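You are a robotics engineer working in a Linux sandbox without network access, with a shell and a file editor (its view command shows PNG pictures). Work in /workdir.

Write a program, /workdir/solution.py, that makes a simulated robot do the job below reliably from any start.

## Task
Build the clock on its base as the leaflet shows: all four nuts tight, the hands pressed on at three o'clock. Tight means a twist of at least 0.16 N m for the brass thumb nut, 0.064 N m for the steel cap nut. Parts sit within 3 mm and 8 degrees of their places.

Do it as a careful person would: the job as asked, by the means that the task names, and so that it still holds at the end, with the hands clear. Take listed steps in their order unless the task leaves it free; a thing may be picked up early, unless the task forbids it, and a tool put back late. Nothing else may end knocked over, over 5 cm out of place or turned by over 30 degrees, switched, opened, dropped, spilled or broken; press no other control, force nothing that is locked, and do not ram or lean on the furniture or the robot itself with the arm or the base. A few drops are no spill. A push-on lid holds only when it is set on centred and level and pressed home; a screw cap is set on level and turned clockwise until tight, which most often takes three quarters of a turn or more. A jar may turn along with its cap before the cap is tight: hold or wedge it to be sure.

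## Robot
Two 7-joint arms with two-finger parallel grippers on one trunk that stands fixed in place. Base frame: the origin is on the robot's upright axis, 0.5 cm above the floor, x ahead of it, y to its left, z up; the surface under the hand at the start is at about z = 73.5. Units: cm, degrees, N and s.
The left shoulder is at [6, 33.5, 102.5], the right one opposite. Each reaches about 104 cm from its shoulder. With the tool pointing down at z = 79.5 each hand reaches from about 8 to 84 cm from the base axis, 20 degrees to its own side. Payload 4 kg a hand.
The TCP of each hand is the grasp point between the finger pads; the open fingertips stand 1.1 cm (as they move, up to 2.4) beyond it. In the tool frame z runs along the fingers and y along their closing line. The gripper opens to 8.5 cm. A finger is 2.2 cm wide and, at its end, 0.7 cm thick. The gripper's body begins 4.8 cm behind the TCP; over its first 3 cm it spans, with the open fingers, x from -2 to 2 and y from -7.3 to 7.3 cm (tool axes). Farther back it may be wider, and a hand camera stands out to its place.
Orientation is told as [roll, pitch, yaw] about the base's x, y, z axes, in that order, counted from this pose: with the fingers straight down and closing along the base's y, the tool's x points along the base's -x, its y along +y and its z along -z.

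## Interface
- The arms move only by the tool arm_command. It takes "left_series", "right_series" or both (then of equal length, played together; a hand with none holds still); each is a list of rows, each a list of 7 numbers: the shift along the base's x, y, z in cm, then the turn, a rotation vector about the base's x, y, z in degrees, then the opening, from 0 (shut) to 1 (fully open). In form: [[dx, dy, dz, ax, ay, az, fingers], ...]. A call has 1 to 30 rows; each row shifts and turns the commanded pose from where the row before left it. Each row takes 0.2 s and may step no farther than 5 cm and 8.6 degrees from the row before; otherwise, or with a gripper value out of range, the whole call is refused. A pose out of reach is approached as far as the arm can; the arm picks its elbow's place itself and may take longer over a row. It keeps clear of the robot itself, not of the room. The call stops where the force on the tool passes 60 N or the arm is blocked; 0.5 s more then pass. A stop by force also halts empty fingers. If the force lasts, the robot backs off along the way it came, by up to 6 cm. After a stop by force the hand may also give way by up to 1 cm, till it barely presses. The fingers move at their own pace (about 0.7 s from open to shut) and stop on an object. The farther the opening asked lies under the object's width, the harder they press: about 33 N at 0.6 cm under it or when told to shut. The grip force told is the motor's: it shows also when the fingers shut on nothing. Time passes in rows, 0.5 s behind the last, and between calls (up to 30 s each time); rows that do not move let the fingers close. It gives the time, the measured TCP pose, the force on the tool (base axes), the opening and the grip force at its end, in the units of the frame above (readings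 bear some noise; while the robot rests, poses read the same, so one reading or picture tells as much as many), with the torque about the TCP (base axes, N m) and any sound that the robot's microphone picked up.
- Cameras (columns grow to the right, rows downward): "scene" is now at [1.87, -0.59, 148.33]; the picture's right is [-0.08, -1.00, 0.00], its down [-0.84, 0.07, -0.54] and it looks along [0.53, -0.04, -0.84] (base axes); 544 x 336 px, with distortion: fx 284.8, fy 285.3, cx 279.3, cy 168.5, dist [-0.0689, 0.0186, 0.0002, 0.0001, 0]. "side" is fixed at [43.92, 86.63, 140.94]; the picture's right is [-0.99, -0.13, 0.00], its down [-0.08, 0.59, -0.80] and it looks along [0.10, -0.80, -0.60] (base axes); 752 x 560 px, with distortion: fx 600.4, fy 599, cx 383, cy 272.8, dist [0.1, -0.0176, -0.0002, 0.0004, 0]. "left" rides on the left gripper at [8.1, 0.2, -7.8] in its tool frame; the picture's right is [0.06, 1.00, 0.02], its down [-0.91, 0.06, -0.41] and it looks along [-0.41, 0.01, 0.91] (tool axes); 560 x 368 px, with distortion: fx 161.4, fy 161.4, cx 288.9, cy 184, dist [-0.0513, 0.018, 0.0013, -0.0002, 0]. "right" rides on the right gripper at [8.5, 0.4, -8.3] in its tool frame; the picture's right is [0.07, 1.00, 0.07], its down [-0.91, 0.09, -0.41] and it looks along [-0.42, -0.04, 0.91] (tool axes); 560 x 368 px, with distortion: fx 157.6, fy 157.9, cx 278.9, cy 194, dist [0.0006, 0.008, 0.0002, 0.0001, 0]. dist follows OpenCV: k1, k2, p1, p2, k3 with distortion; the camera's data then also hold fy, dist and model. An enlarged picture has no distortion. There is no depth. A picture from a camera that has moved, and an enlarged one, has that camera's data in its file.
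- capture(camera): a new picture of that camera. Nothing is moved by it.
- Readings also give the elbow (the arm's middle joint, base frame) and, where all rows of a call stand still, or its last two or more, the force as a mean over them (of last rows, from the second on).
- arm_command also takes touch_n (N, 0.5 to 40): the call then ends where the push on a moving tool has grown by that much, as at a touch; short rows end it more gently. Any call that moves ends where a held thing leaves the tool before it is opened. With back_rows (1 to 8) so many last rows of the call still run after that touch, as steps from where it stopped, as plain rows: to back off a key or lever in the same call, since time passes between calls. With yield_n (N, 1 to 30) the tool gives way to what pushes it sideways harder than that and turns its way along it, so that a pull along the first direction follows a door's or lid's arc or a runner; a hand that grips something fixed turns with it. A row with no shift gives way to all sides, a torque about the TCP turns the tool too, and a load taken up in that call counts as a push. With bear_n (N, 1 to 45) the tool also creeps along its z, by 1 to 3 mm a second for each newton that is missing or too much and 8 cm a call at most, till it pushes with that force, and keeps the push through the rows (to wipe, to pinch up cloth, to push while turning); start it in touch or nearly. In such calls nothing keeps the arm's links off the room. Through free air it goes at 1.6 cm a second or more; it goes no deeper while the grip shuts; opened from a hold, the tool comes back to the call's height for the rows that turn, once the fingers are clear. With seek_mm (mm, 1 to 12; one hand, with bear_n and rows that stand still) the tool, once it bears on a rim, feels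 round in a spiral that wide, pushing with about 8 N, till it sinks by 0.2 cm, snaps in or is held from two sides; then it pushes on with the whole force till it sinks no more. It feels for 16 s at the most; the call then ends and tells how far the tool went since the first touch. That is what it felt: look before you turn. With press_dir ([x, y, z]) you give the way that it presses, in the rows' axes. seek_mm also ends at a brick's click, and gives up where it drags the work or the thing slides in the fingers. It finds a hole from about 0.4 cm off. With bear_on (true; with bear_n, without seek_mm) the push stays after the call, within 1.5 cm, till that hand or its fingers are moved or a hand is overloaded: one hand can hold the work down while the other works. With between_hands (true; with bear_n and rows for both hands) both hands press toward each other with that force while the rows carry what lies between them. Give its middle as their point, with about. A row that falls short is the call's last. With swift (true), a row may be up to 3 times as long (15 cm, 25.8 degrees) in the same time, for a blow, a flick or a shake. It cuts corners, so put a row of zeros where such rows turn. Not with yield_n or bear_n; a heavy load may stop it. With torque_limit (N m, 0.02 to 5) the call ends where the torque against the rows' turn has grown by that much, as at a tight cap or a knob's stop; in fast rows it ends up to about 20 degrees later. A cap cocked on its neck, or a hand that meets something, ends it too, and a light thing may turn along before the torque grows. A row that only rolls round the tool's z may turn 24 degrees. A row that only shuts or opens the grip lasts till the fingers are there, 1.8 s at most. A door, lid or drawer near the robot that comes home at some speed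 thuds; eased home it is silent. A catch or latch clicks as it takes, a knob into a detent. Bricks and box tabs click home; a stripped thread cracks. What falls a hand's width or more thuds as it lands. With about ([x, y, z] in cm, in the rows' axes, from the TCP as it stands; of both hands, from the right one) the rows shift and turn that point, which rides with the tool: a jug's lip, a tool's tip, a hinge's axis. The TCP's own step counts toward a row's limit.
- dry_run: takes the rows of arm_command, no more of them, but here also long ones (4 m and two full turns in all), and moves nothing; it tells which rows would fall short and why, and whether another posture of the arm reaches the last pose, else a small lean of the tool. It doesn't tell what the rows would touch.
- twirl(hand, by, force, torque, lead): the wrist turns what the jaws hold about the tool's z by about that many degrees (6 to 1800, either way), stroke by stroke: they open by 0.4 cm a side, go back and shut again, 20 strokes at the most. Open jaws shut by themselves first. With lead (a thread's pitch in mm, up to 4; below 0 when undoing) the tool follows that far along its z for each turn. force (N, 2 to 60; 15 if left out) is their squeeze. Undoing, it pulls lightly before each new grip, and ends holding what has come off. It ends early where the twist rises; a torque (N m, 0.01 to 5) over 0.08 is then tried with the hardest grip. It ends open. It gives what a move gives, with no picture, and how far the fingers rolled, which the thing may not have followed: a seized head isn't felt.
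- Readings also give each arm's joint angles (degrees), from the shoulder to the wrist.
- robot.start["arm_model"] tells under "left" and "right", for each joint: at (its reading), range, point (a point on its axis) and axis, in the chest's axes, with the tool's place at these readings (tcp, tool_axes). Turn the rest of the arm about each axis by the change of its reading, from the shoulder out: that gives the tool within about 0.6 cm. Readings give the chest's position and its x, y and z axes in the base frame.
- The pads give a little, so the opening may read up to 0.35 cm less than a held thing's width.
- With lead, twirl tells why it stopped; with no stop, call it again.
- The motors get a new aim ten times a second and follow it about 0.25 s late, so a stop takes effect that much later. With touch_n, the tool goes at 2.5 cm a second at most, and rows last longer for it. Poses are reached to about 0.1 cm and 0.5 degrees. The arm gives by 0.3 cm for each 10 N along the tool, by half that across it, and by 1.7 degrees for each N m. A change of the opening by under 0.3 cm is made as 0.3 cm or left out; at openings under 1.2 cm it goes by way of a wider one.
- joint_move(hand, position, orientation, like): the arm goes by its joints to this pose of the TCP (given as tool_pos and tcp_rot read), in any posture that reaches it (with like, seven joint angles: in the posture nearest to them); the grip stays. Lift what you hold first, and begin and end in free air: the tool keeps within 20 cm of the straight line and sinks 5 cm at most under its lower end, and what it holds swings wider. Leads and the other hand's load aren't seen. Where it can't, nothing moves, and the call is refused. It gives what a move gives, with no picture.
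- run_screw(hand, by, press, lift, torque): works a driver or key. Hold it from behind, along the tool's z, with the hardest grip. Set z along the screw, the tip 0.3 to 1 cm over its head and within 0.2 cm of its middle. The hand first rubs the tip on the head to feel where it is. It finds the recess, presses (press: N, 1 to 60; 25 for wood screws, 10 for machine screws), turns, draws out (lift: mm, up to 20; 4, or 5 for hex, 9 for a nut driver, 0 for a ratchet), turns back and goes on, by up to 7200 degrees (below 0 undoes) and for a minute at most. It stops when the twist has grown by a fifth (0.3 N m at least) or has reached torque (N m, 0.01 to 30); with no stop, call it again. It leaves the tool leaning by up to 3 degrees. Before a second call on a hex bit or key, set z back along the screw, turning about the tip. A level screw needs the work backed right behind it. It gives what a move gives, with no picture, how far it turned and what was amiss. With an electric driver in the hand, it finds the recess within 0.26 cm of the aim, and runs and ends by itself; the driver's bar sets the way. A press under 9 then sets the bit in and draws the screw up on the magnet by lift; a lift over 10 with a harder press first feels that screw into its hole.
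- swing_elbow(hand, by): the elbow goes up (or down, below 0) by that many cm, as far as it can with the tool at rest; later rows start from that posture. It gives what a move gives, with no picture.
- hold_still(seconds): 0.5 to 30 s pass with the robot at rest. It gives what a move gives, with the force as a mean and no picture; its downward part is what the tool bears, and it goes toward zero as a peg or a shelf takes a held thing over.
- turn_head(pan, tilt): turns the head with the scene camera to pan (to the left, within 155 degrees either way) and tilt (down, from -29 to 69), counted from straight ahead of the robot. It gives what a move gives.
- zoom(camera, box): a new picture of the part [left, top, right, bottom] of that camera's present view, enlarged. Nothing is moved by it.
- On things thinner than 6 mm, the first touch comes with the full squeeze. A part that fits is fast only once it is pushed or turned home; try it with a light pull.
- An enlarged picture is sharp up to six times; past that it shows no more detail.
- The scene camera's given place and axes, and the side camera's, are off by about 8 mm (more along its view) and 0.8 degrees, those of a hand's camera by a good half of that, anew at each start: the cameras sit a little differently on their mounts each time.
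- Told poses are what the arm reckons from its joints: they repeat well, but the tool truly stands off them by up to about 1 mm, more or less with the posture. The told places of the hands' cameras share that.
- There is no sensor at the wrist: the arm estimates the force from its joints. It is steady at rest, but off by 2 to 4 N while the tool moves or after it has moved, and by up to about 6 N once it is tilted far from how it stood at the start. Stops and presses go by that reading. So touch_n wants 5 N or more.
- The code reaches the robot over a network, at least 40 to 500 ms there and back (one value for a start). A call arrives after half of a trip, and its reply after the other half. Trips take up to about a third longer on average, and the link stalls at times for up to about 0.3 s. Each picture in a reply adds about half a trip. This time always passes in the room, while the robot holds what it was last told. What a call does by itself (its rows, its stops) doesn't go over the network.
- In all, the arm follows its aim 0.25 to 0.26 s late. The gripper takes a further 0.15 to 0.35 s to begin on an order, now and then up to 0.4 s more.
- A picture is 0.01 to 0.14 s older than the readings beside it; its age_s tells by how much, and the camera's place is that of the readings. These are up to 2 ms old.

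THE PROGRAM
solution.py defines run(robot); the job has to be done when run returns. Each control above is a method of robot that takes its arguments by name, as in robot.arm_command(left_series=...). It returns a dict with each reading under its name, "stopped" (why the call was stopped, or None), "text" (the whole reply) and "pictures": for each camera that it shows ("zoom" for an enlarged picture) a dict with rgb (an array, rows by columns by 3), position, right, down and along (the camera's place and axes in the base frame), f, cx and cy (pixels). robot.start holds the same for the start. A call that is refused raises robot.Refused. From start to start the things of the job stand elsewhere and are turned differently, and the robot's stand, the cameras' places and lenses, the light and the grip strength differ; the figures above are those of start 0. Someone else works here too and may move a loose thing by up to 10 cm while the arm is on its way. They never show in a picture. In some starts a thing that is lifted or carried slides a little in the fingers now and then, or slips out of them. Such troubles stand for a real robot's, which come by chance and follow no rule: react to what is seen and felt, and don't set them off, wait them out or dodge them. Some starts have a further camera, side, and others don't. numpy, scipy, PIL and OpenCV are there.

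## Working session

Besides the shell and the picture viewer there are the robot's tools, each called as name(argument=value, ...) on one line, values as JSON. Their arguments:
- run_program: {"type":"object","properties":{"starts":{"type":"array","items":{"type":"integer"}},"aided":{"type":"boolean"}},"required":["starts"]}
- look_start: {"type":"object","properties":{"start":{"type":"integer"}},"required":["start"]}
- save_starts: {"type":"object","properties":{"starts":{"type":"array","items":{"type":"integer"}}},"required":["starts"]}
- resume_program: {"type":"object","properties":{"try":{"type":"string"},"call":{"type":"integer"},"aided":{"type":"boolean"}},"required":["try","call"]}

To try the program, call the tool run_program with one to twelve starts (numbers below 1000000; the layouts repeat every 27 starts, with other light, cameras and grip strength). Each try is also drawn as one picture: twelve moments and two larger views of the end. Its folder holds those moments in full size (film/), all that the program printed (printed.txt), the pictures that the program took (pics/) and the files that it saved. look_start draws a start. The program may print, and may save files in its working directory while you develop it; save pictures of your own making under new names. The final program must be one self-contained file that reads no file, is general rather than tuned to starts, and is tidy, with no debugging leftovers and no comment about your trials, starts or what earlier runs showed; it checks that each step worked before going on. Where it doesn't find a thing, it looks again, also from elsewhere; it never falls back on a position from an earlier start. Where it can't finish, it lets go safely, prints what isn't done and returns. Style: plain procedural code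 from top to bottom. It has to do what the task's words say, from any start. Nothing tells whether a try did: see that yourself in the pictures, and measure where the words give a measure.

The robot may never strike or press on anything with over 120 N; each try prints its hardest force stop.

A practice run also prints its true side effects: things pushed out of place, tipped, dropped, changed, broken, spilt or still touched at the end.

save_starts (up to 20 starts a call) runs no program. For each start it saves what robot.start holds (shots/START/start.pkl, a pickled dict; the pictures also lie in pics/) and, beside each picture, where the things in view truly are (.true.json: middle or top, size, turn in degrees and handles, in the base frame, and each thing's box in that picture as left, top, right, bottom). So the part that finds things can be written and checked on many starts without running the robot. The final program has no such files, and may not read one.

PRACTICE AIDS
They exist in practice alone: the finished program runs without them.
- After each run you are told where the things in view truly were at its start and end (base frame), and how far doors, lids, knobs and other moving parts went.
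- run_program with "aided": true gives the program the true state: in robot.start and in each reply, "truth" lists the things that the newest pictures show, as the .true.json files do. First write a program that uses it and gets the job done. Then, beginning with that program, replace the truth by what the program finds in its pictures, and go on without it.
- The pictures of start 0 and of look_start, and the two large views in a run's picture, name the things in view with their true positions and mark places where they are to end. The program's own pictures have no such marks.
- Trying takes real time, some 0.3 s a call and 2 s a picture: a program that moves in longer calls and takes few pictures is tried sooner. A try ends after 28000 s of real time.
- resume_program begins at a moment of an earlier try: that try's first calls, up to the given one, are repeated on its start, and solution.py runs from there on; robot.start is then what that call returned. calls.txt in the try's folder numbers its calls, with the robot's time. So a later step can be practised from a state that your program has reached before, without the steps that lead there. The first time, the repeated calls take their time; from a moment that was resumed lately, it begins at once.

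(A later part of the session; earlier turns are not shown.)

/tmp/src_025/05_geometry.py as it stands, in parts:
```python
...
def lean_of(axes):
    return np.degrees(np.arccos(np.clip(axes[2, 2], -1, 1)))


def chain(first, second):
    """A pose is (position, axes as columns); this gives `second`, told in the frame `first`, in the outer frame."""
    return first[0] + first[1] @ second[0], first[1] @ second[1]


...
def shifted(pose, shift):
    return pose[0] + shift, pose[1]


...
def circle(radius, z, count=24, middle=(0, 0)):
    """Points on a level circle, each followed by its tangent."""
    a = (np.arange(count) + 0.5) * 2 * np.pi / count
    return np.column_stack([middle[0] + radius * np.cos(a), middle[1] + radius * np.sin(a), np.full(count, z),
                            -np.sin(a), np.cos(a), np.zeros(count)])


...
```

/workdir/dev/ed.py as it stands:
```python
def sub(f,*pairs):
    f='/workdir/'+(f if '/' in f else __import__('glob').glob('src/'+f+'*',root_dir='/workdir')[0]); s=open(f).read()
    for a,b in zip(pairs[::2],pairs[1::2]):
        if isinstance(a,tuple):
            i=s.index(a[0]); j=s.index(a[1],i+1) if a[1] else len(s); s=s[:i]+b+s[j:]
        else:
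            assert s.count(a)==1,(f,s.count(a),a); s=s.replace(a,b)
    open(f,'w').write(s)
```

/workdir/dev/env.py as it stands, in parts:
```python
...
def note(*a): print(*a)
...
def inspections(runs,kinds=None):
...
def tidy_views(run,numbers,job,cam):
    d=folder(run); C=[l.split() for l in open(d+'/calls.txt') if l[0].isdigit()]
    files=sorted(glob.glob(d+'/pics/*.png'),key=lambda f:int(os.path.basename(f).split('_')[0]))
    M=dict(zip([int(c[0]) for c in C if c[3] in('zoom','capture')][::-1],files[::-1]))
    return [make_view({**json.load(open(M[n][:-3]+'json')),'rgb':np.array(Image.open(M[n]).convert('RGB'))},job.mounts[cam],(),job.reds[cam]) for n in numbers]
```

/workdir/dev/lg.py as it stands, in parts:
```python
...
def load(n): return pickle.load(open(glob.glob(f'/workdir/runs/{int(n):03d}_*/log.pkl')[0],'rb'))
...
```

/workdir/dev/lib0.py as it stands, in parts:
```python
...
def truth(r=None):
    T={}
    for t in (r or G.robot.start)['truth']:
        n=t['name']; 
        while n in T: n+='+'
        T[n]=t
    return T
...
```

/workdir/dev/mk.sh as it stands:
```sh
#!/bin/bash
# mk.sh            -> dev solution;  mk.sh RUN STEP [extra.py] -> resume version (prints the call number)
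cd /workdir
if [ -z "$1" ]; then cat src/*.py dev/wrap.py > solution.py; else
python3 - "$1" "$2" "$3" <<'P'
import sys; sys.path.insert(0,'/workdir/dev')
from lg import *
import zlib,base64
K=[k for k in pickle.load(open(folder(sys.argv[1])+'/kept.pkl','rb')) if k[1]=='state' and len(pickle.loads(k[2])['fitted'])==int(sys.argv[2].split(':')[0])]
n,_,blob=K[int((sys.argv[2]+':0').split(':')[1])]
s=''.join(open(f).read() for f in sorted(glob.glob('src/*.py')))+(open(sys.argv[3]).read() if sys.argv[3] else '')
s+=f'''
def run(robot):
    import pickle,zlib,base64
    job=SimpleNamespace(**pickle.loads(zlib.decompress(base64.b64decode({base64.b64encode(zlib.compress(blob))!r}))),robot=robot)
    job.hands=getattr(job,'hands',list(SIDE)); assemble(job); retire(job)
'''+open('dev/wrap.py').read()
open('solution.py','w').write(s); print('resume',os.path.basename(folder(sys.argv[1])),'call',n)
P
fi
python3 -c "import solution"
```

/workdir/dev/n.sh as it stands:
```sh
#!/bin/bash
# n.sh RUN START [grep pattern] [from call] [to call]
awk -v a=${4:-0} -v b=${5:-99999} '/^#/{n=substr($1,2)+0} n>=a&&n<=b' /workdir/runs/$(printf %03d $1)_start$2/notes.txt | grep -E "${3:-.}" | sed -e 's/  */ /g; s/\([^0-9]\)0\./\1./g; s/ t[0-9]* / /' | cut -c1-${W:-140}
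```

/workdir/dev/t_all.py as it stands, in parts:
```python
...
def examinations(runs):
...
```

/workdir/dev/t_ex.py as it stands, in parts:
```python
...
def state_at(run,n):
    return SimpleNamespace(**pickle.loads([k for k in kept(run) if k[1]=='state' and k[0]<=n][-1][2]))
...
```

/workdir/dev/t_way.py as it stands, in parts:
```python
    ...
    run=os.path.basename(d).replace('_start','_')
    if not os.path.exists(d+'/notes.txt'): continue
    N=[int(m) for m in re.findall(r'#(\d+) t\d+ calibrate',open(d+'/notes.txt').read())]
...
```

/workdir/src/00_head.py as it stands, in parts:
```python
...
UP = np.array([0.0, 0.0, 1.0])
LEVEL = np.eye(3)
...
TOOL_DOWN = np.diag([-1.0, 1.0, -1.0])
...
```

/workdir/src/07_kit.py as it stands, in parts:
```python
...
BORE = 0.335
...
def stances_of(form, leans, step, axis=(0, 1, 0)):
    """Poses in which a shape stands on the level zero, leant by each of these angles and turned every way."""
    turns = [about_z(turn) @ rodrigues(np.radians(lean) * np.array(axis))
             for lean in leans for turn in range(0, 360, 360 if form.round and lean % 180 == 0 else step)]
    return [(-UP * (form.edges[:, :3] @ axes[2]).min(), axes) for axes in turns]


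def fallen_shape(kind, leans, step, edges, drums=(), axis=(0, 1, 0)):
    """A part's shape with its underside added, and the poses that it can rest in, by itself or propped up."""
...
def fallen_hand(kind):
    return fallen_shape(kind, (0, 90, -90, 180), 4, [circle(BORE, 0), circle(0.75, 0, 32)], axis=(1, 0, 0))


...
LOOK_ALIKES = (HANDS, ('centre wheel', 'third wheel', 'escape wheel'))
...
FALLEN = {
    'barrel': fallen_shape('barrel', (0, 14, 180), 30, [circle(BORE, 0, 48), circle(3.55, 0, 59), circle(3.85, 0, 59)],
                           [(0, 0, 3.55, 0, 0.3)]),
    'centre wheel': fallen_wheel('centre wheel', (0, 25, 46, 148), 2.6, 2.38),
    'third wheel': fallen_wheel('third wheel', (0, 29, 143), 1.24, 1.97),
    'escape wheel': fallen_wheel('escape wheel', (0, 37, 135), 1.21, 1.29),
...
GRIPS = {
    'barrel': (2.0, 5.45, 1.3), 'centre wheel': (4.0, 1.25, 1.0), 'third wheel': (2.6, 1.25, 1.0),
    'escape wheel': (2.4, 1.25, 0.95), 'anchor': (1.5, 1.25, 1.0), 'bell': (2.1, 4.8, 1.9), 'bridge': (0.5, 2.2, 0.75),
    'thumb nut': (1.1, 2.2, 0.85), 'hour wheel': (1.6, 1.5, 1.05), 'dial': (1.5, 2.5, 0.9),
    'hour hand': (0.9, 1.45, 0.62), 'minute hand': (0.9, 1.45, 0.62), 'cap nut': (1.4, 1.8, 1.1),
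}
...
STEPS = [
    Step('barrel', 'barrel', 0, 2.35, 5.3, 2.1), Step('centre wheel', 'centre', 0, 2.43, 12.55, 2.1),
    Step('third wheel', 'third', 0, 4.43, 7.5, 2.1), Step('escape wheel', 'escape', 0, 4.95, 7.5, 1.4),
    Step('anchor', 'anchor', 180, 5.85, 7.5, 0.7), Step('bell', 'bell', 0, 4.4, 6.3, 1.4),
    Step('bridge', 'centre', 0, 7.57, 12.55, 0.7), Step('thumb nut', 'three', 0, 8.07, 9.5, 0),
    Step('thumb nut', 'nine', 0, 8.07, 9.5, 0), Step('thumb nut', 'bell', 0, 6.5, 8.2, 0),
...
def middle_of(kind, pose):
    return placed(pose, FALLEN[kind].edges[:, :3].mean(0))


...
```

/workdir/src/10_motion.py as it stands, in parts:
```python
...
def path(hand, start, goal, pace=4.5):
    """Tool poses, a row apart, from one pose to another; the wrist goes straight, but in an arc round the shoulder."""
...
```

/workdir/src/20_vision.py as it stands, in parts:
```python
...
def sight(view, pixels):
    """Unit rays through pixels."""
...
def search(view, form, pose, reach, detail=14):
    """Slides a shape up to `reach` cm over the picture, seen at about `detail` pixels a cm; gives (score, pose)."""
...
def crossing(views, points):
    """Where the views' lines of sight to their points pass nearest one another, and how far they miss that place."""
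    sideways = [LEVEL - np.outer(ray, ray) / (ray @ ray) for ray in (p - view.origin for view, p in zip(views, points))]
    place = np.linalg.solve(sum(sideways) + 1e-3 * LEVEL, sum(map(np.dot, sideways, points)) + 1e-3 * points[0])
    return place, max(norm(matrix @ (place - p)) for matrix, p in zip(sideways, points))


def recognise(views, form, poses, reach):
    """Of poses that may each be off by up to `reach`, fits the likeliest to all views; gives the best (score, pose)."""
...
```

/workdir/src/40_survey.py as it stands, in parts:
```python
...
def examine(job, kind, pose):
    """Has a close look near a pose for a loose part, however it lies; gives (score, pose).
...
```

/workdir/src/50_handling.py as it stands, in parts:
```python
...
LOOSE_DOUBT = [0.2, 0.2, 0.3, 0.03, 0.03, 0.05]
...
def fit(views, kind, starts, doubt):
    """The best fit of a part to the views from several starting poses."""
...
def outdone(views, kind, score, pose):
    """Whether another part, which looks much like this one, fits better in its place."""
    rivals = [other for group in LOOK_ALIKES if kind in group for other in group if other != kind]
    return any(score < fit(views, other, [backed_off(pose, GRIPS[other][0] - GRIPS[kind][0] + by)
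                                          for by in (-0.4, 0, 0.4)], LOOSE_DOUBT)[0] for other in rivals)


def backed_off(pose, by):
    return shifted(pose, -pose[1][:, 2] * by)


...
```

View /tmp/a.png

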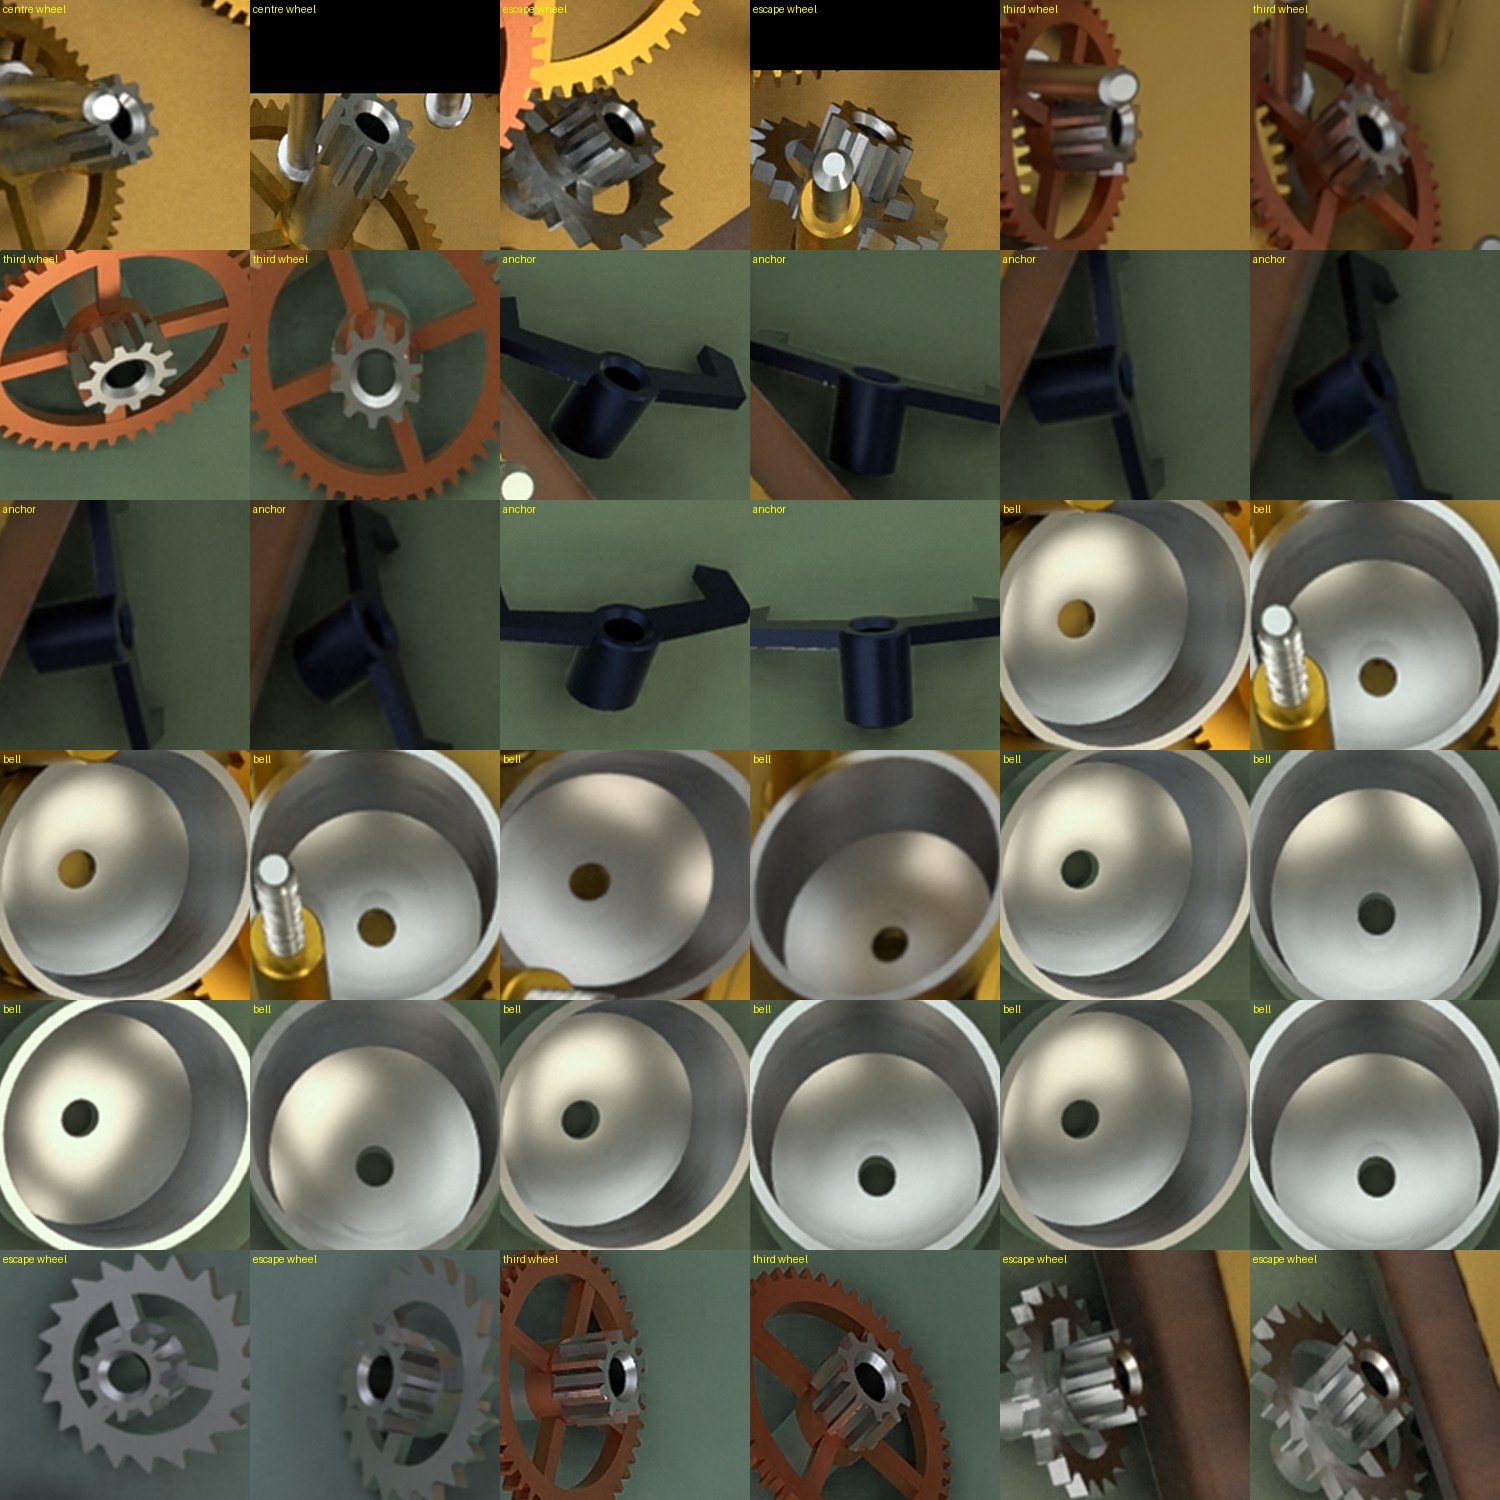

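```bash
cd /workdir; cat > dev/t_redo.py <<'E'
import sys; sys.path.insert(0,'/workdir/dev')
from t_all import *
import env
from multiprocessing import Pool
env.note=lambda *a,**k: None
def one(r):
    out=[]
    for e in examinations([r]):
        if e.kind not in sys.argv[2].split(','): continue
        env.views_round=lambda *a: e.views
        s,p=examine(e.job,e.kind,(np.r_[e.mid[:2],e.job.base[0][2]+1],LEVEL))
        out.append((e.run,e.n,e.kind,e.truth and e.truth['tilt'],round(float(s),2),round(lean_of(p[1]))))
    return out
if __name__=='__main__':
    cv2.setNumThreads(1)
    R=sum(Pool(4).map(one,range(31,37),1),[]); pickle.dump(R,open(sys.argv[1],'wb'))
E
nproc; K="centre wheel,third wheel,escape wheel,anchor"; time python3 dev/t_redo.py /tmp/old.pkl "$K"; cd dev; python3 - <<'E'
from ed import sub
sub('07',"BORE = 0.335\n","BORE, COUNTERSINK = 0.335, 0.46\n",
("def fallen_wheel(","def fallen_hand("),'''def fallen_wheel(kind, leans, level, inner):
    edges = [circle(COUNTERSINK, 0, 32), circle(BORE, 0.12, 32), circle(inner, level - 0.3, 64),
             circle(inner + 0.38, level - 0.3, 23)]
    drums = [(0, 0, 0.62, 0.12, level), (0, 0, inner + 0.38, level - 0.3, level)]
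    return fallen_shape(kind, (0, *leans, 180), 12, edges, drums)


''',
"(0, 25, 46, 148)","(25, 46, 148)","(0, 29, 143)","(29, 143)","(0, 37, 135)","(37, 135)",
"8, [circle(BORE, 0), mirrored","8, [circle(COUNTERSINK, 0), mirrored")
E
cd ..; grep -n -A8 "def fallen_wheel" src/07_kit.py; python3 dev/t_redo.py /tmp/new.pkl "$K"; cat > dev/cmp.py <<'E'
import pickle
for a,b in zip(*[pickle.load(open(f'/tmp/{n}.pkl','rb')) for n in('old','new')]):
    if a[3] is not None and (a[3]>5 or a[4:]!=b[4:]) or a[3] is None and b[4]>.27: print(*a,'->',*b[4:])
E
python3 dev/cmp.py
```

```text
2
34:def fallen_wheel(kind, leans, level, inner):
35-    edges = [circle(COUNTERSINK, 0, 32), circle(BORE, 0.12, 32), circle(inner, level - 0.3, 64),
36-             circle(inner + 0.38, level - 0.3, 23)]
37-    drums = [(0, 0, 0.62, 0.12, level), (0, 0, inner + 0.38, level - 0.3, level)]
38-    return fallen_shape(kind, (0, *leans, 180), 12, edges, drums)
39-
40-
41-def fallen_hand(kind):
42-    return fallen_shape(kind, (0, 90, -90, 180), 4, [circle(BORE, 0), circle(0.75, 0, 32)], axis=(1, 0, 0))
Still running in the background as job /tmp/bash_jobs.1000/1bfbb31c85b9 (pid 29731).
real	8m26.136s
user	10m20.409s
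sys	0m4.090s
```

```bash
cd /workdir; python3 dev/cmp.py
```

```text
031_216 369 centre wheel 148 0.49 149 -> 0.57 148
031_216 393 centre wheel 47 0.62 47 -> 0.61 47
031_216 482 third wheel 51 0.48 51 -> 0.47 51
031_216 631 escape wheel 135 0.29 136 -> 0.37 134
031_217 250 centre wheel 46 0.6 46 -> 0.59 46
031_217 371 third wheel 140 0.46 140 -> 0.55 140
031_217 552 escape wheel 37 0.66 37 -> 0.65 37
031_217 780 anchor None 0.33 106 -> 0.33 106
031_217 964 anchor None 0.25 106 -> 0.31 106
031_220 253 third wheel 143 0.49 145 -> 0.64 143
031_220 400 anchor 127 0.52 128 -> 0.54 127
031_220 442 anchor 127 0.51 127 -> 0.53 127
031_220 474 anchor 127 0.5 128 -> 0.51 127
031_220 497 anchor 127 0.56 127 -> 0.59 127
031_221 197 centre wheel 47 0.7 46 -> 0.69 47
031_222 259 escape wheel 0 0.6 0 -> 0.59 0
032_273 182 centre wheel 47 0.49 47 -> 0.49 47
034_290 314 escape wheel 135 0.41 136 -> 0.52 135
035_331 251 escape wheel 37 0.62 38 -> 0.61 38
036_333 235 third wheel 142 0.51 143 -> 0.63 143
036_335 198 centre wheel 47 0.58 46 -> 0.57 46
036_336 289 escape wheel 135 0.39 136 -> 0.51 135
```

```bash
cd /workdir; cat > /tmp/t.py <<'E'
import sys; sys.path.insert(0,'/workdir/dev')
from t_all import *
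job=state_at('38_352',230)
def flipped(views,kind,pose):
    return fit(views,kind,[chain(pose,(UP*(GRIPS[kind][0]+by),TOOL_DOWN)) for by in (-.4,-.2,0)],LOOSE_DOUBT)[0]
for cam,nums,h in (('right',(230,232,234),.4),('left',(273,275,277),5)):
    views=tidy_views('37_352',nums,job,cam)
    mid=crossing(views,[v.origin+20*sight(v,v.size/2) for v in views])[0]
    form=FALLEN['third wheel']
    for lean in (180,0):
        P=[shifted(s,np.append((mid-middle_of('third wheel',s))[:2],job.base[0][2]+h)) for s in stances_of(form,[lean],12)]
        s,p=recognise(views,form,P,3); print(cam,nums,lean,round(s,2),round(lean_of(p[1])),p[0])
    views=tidy_views('37_352',(239,242) if h<1 else (280,283),job,'left')
    s,p=fit(views,'third wheel',[shifted(p,UP*r) for r in (-.4,-.2,0,.2)],LOOSE_DOUBT); print('inspect',s,flipped(views,'third wheel',p))
runs=[os.path.basename(d).replace('_start','_') for d in sorted(glob.glob('/workdir/runs/03[2-6]_*'))]
D={}
for e in inspections(runs,LOOK_ALIKES[1]):
    s,p=fit(e.views,e.kind,[e.pose],LOOSE_DOUBT); 
    if s>.35: D.setdefault(e.kind,[]).append((round(float(s-flipped(e.views,e.kind,p)),2),round(lean_of(p[1]))))
for k,v in D.items(): print(k,len(v),sorted(v)[:8],np.median([x[0] for x in v]))
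E
python3 /tmp/t.py; grep -H -E "examine.*tilt (1[0-9][0-9]|[6-9][0-9])" runs/*/notes.txt | sed -e 's/runs\///; s/\/notes.txt//; s/  */ /g; s/_start/_/' | sed -E 's/ t[0-9]+ examine//; s/gap.*tilt/tilt/' | grep -v -E "(centre|third|escape) wheel|anchor|bell" | grep -E " 0\.[3-9]" | cut -c1-100 | head -30
```

```text
right (230, 232, 234) 180 0.62 169 [46.705 18.726 75.953]
right (230, 232, 234) 0 0.3 5 [46.918 18.892 73.532]
inspect 0.35686659017953143 0.4343549244281125
left (273, 275, 277) 180 0.51 180 [68.424 10.476 80.292]
left (273, 275, 277) 0 0.44 0 [68.418 10.481 78.113]
inspect 0.4879722713230912 0.5852416272863488
centre wheel 61 [(0.09, 0), (0.22, 0), (0.22, 0), (0.22, 0), (0.24, 0), (0.24, 0), (0.24, 0), (0.24, 0)] 0.32
third wheel 66 [(0.09, 0), (0.09, 0), (0.1, 0), (0.14, 0), (0.14, 2), (0.15, 143), (0.16, 0), (0.16, 1)] 0.2
escape wheel 68 [(0.07, 0), (0.08, 0), (0.09, 0), (0.13, 0), (0.14, 0), (0.14, 0), (0.14, 3), (0.15, 0)] 0.18
018_84:#545 thumb nut 0.63 lean 90.17 tilt 90
018_84:#735 thumb nut 0.68 lean 0.0 tilt 180
031_221:#626 thumb nut 0.7 lean 0.0 tilt 180
031_221:#799 thumb nut 0.62 lean 89.87 tilt 90
031_221:#1046 thumb nut 0.33 lean 99.02 tilt 180
031_221:#1052 thumb nut 0.42 lean 72.48 tilt 180
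031_221:#1093 thumb nut 0.35 lean 65.61 tilt 180
031_221:#1105 thumb nut 0.43 lean 72.08 tilt 180
031_221:#1111 thumb nut 0.42 lean 72.41 tilt 180
031_221:#1141 thumb nut 0.38 lean 65.6 tilt 180
031_221:#1147 thumb nut 0.42 lean 72.47 tilt 180
031_221:#1165 thumb nut 0.33 lean 73.27 tilt 180
033_282:#489 thumb nut 0.6 lean 0.0 tilt 180
```

```bash
cd /workdir/dev; python3 - <<'E'
from ed import sub
sub('07',"LOOK_ALIKES = (HANDS, ('centre wheel', 'third wheel', 'escape wheel'))","TRAIN = ('centre wheel', 'third wheel', 'escape wheel')")
sub('50',("def outdone(","def backed_off("),'''def outdone(views, kind, score, pose):
    """Whether a part that looks much like this one, or the same wheel turned over, fits better in its place."""
    rivals = [(other, backed_off(pose, GRIPS[other][0] - GRIPS[kind][0]))
              for group in (HANDS, TRAIN) if kind in group for other in group if other != kind]
    rivals += [(kind, chain(pose, (UP * (GRIPS[kind][0] - 0.1), TOOL_DOWN)))] * (kind in TRAIN)
    return any(score < fit(views, other, [backed_off(start, by) for by in (-0.4, 0, 0.4)], LOOSE_DOUBT)[0]
               for other, start in rivals)


''')
E
cd ..; grep -n LOOK_ALIKES src/*.py; cat > dev/x_now.py <<'E'

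_assemble = assemble
def assemble(job):
    job.reading = job.robot.hold_still(seconds=0.5)
    job.at_work = None
    job.loose = [p for p in job.loose if p.kind != STEPS[len(job.fitted)].kind]
    job.lost_at = np.array([46, 17, 75.])
    _assemble(job)
E
dev/mk.sh 38_352 2 dev/x_now.py
```

```text
resume 038_start352 call 190
```

resume_program(try="037_start352", call=208, aided=true)

```text
start 352: the program ran to its end; ended at 2387 s after 1134 calls; force stops 0; side effects: none; picture: runs/040_start352/film.png
truly, at the start (base frame, cm): clock base middle [67.3, 13.9, 79.5], turned -73.0 degrees; spring barrel middle [46.7, 35.1, 74.2], turned -20.0 degrees; centre wheel middle [62.4, 53.8, 76.2], turned -122.0 degrees; copper third wheel middle [45.1, 13.5, 74.5], turned 112.0 degrees; steel escape wheel middle [54.5, 51.0, 74.4], turned 1.0 degrees; black anchor middle [84.6, 20.7, 74.0], turned 101.0 degrees; brass bridge middle [52.0, 9.2, 74.7], turned -73.0 degrees; clock bell middle [57.8, -21.6, 74.3], turned 19.0 degrees; small hour wheel middle [46.3, 2.0, 74.0], turned 26.0 degrees; dial ring middle [75.9, -18.3, 74.0], turned -68.0 degrees; brass thumb nut middle [75.6, 50.6, 73.8], turned -56.0 degrees; brass thumb nut middle [51.0, -20.5, 73.8], turned -109.0 degrees; brass thumb nut middle [62.2, -28.9, 73.8], turned -129.0 degrees; short hour hand middle [55.9, -28.3, 73.7], turned 113.0 degrees; long minute hand middle [89.6, -27.6, 73.7], turned -114.0 degrees; steel cap nut middle [45.6, 42.8, 73.9], turned -105.0 degrees
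truly, at the end (base frame, cm): clock base middle [67.3, 13.9, 79.5], turned -73.0 degrees; spring barrel middle [66.0, 18.2, 76.6], turned -41.0 degrees; centre wheel middle [67.3, 13.9, 77.6], turned 173.0 degrees; copper third wheel middle [68.4, 10.4, 78.9], turned -118.0 degrees; steel escape wheel middle [69.3, 7.3, 79.4], turned 76.0 degrees; black anchor middle [70.0, 4.9, 79.8], turned -69.0 degrees; brass bridge middle [67.3, 14.0, 81.1], turned -73.0 degrees; clock bell middle [69.0, 25.4, 78.8], turned 57.0 degrees; small hour wheel middle [67.3, 13.9, 82.1], turned -47.0 degrees; dial ring middle [67.3, 13.9, 81.8], turned -73.0 degrees; brass thumb nut middle [70.8, 2.6, 81.9], turned -99.0 degrees; brass thumb nut middle [63.9, 25.2, 81.9], turned -49.0 degrees; brass thumb nut middle [69.0, 25.4, 80.4], turned -156.0 degrees; short hour hand middle [67.9, 11.9, 83.4], turned -74.0 degrees; long minute hand middle [70.4, 14.8, 84.3], turned -74.0 degrees; steel cap nut middle [67.3, 13.9, 85.5], turned -128.0 degrees
```

```bash
cd /workdir; python3 dev/odd.py 40; W=150 dev/n.sh 40 352 "third wheel|set down" | grep -v survey | head -30; python3 dev/final.py
```

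```text
352  |  #29 x.57 | third wheel third #29 RELAY x.63 again | escape wheel escape #106 SLIP LOST x.58 again | anchor anchor #171 RELAY x.62 again | bell bell #240 SLIP LOST x.58 again | minute hand centre #1009 PUSH
#29 examine third wheel .57 lean 169.11 gap .11 [46.71 18.74 75.92] off [-.29 .04 3.12] tilt 169
#29 == third wheel third RELAY left 14.72 [ 70.33 -43.82 -13.17] [-123.76 64. ] 4.85 6.25
#33 spot third wheel .52 off [-.35 -.01 3.12] tilt 169
#37 inspect third wheel .47 off [-.37 .01 3.15] tilt 169 lean 169.11
#40 take third wheel [-.02 -.07 .01] 4.8 False
#46 set down [-123.76 64. . ] [ .06 -.01 .26] lean 65.5 4.8
#56 examine third wheel .63 lean .0 gap .04 [48.6 31.25 73.23] off [-. .15 .03] tilt 0
#56 == third wheel third direct left .05 [ . -. .] [-52.83 -. ] 1.25 2.65
#62 spot third wheel .7 off [-.05 .09 .03] tilt 0
#66 inspect third wheel .57 off [-.06 .06 -.02] tilt 0 lean .0
#69 take third wheel [ .08 . -.01] 1.15 False
#71 in hand third wheel .62 [ .1 -.02 . ] lean 1.77 off [.1 .03 .02] tilt 0 1.15
#82 in hand third wheel .58 [-.04 . -. ] lean 1.87 off [ .05 -.02 -.03] tilt 0 1.15
#85 in hand third wheel .58 [.03 .03 . ] lean .13 off [-.03 .04 .07] tilt 2 1.15
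#96 seated third wheel 2 .56 [-.02 .03 -.05] -.0 true off [-. .04 .06] tilt 1
#185 set down [-54.85 22. -. ] [ .11 .02 -.01] lean .47 1.21
1988 lines
```

```bash
cd /workdir; W=170 dev/n.sh 31 220 "bell|set down|>>|state" 560 1170 | grep -v -E "survey|examine bell \.[012]" | head -50
```

```text
#562 inspect bell .75 off [ .06 .04 -.05] tilt 0 lean .0
#565 take bell [ .03 . -.05] 4.76 False
#566 >> ['stopped in row 6 (left hand): the held thing left the tool; the commanded pose is now the measured o']
#567 LOST bell
#600 examine bell .73 lean .0 gap .01 [51.26 -7.59 74.73] off [ .06 .11 -.07] tilt 0
#600 == bell bell direct left .09 [-.01 -. . ] [12.03 -. ] 4.8 6.2
#602 spot bell .81 off [ .05 .09 -.07] tilt 0
#606 inspect bell .76 off [ .04 .08 -.03] tilt 0 lean .0
#609 take bell [ .02 .01 -.1 ] 4.8 False
#611 in hand bell .56 [-.01 -.03 -.14] lean .22 off [-.01 .03 -. ] tilt 0 4.8
#612 DROP bell [-1.58 -.34 . ]
#616 LOST bell
#687 examine bell .69 lean 178.79 gap 2.36 [65.34 29.18 79.18] off [.04 .08 2.08] tilt 180
#687 == bell bell RELAY left 14.45 [ 68.91 -49.18 -1.37] [21. 64.] 4.8 6.2
#689 spot bell .33 off [.04 .14 2.08] tilt 180
#693 inspect bell .46 off [.05 .09 2.05] tilt 180 lean 178.79
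#696 take bell [-.06 .32 .03] 6.08 False
#698 LOST bell
#768 examine bell .69 lean 178.97 gap 2.34 [65.61 29.16 79.17] off [.01 .06 2.07] tilt 180
#768 == bell bell RELAY left 14.88 [129.27 -50.86 -.88] [22.82 64. ] 4.8 6.2
#770 spot bell .28 off [.02 .04 2.07] tilt 180
#774 inspect bell .43 off [.01 .04 2.08] tilt 180 lean 178.97
#777 take bell [ .05 -.12 .04] 4.76 False
#778 >> ['stopped in row 6 (left hand): the held thing left the tool; the commanded pose is now the measured o']
#780 >> ['stopped in row 24 (left hand): the held thing left the tool; the commanded pose is now the measured ']
#785 set down [22.82 64. . ] [ 1.28 17.3 2.75] lean 132.0 .0
#793 LOST bell
#863 examine bell .7 lean 170.16 gap 4.01 [54.17 20.12 80.87] off [-.03 .22 2.77] tilt 169
#863 == bell bell RELAY left 13.57 [-127.2 -54.56 15.26] [-77.54 64. ] 4.8 6.2
#868 spot bell .33 off [-.96 3.58 2.77] tilt 169
#872 inspect bell .47 off [-.04 .22 2.75] tilt 169 lean 170.15
#875 take bell [.2 .03 .21] 4.8 False
#881 set down [-77.54 64. -. ] [-.04 -.05 -.1 ] lean 56.3 4.8
#889 LOST bell
#917 examine bell .75 lean 179.6 gap .04 [50.43 36.34 76.87] off [.03 .04 2.07] tilt 180
#917 == bell bell RELAY left 16.45 [ 89.61 -39.88 -.5 ] [-89.27 64. ] 4.8 6.2
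#919 spot bell .76 off [.04 .03 2.07] tilt 180
#923 inspect bell .62 off [.03 .02 2.06] tilt 180 lean 179.6
#926 take bell [.02 .08 .02] 4.64 False
#932 set down [-89.27 64. . ] [ .02 -.02 .01] lean 75.9 4.64
#940 examine bell .35 lean 22.98 gap .06 [68.56 28.49 75.72] off [.16 .29 .92] tilt 180
#940 == bell bell direct left .25 [90.64 22.9 1.94] [-14.46 -. ] 4.8 6.2
#942 spot bell .72 off [-.02 .4 .92] tilt 180
#946 inspect bell .37 off [.01 .35 1.13] tilt 180 lean 22.98
#949 take bell [ .05 .03 -. ] 4.64 False
#951 in hand bell .36 [-.14 -.02 .09] lean 19.62 off [-.03 .14 1.26] tilt 180 4.64
#968 in hand bell .33 [-. -.06 .2 ] lean .41 off [.34 .03 2.27] tilt 157 4.64
#973 in hand bell .27 [ .26 -.08 -.02] lean .3 off [ .56 -. 2.67] tilt 157 4.64
#986 in hand bell .27 [ .05 -. -.25] lean .27 off [.39 .02 2.44] tilt 157 4.64
#996 >> ['the left tool went since the first touch: [.37, -.16, -2.1]', 'stopped in row 3 (left hand): it sank and bears again, or is held from two sides; the commanded p
```

```bash
cd /workdir; python3 - <<'E'
import glob,re,collections
D=collections.defaultdict(list); N=0
for f in sorted(glob.glob('runs/0*/notes.txt')):
    r=int(f[5:8])
    if r<18: continue
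    T=open(f).read().splitlines(); N+=any('state 14' in l for l in T) and any('state 0' in l for l in T)
    kind=None; pend=False
    for l in T:
        m=re.search(r'== (.*) \w+ (direct|RELAY)',l)
        if m:
            if pend: D[kind].append('?'); pend=False
            kind=m.group(1)
        if 'DROP' in l: pend=False; kind='x'
        if 'left the tool' in l: pend=True
        m=re.search(r'examine \D+ (0\.\d+) lean (\S+) gap (\S+).*?(tilt (\d+))?$',l)
        if pend and m and float(m.group(1))>.37: D[kind].append((m.group(5) or str(round(float(m.group(2)))))+('^' if float(m.group(3))>1.6 else '')); pend=False
    if pend: D[kind].append('FAIL')
print(N,sum(map(len,D.values())))
for k,v in D.items(): print(k,' '.join(v))
E
```

```text
93 72
bridge FAIL 0 0 4 0^ 0
third wheel 0 143 0 142 0
barrel 0 FAIL 0 0
thumb nut 0 0 0 0 0 0 0 0^ 0 0^ 0 0 0 0 0 0
escape wheel FAIL 38 135 0 37 135 37
hour hand 0 0 0 0
hour wheel 0 0
dial 0 0 0 0 39
anchor 0 0 0 0 0 0 0
bell 0 0 0 0 0 0 169^ 180 0 0
centre wheel 0 0 47 ? 47
minute hand 0
```

```bash
cd /workdir; python3 dev/final.py; cp solution.py dev/final_041.py; grep -c "note(" solution.py; grep -n -i -E "truth|open\(|pickle" solution.py
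```

```text
1988 lines
0
```

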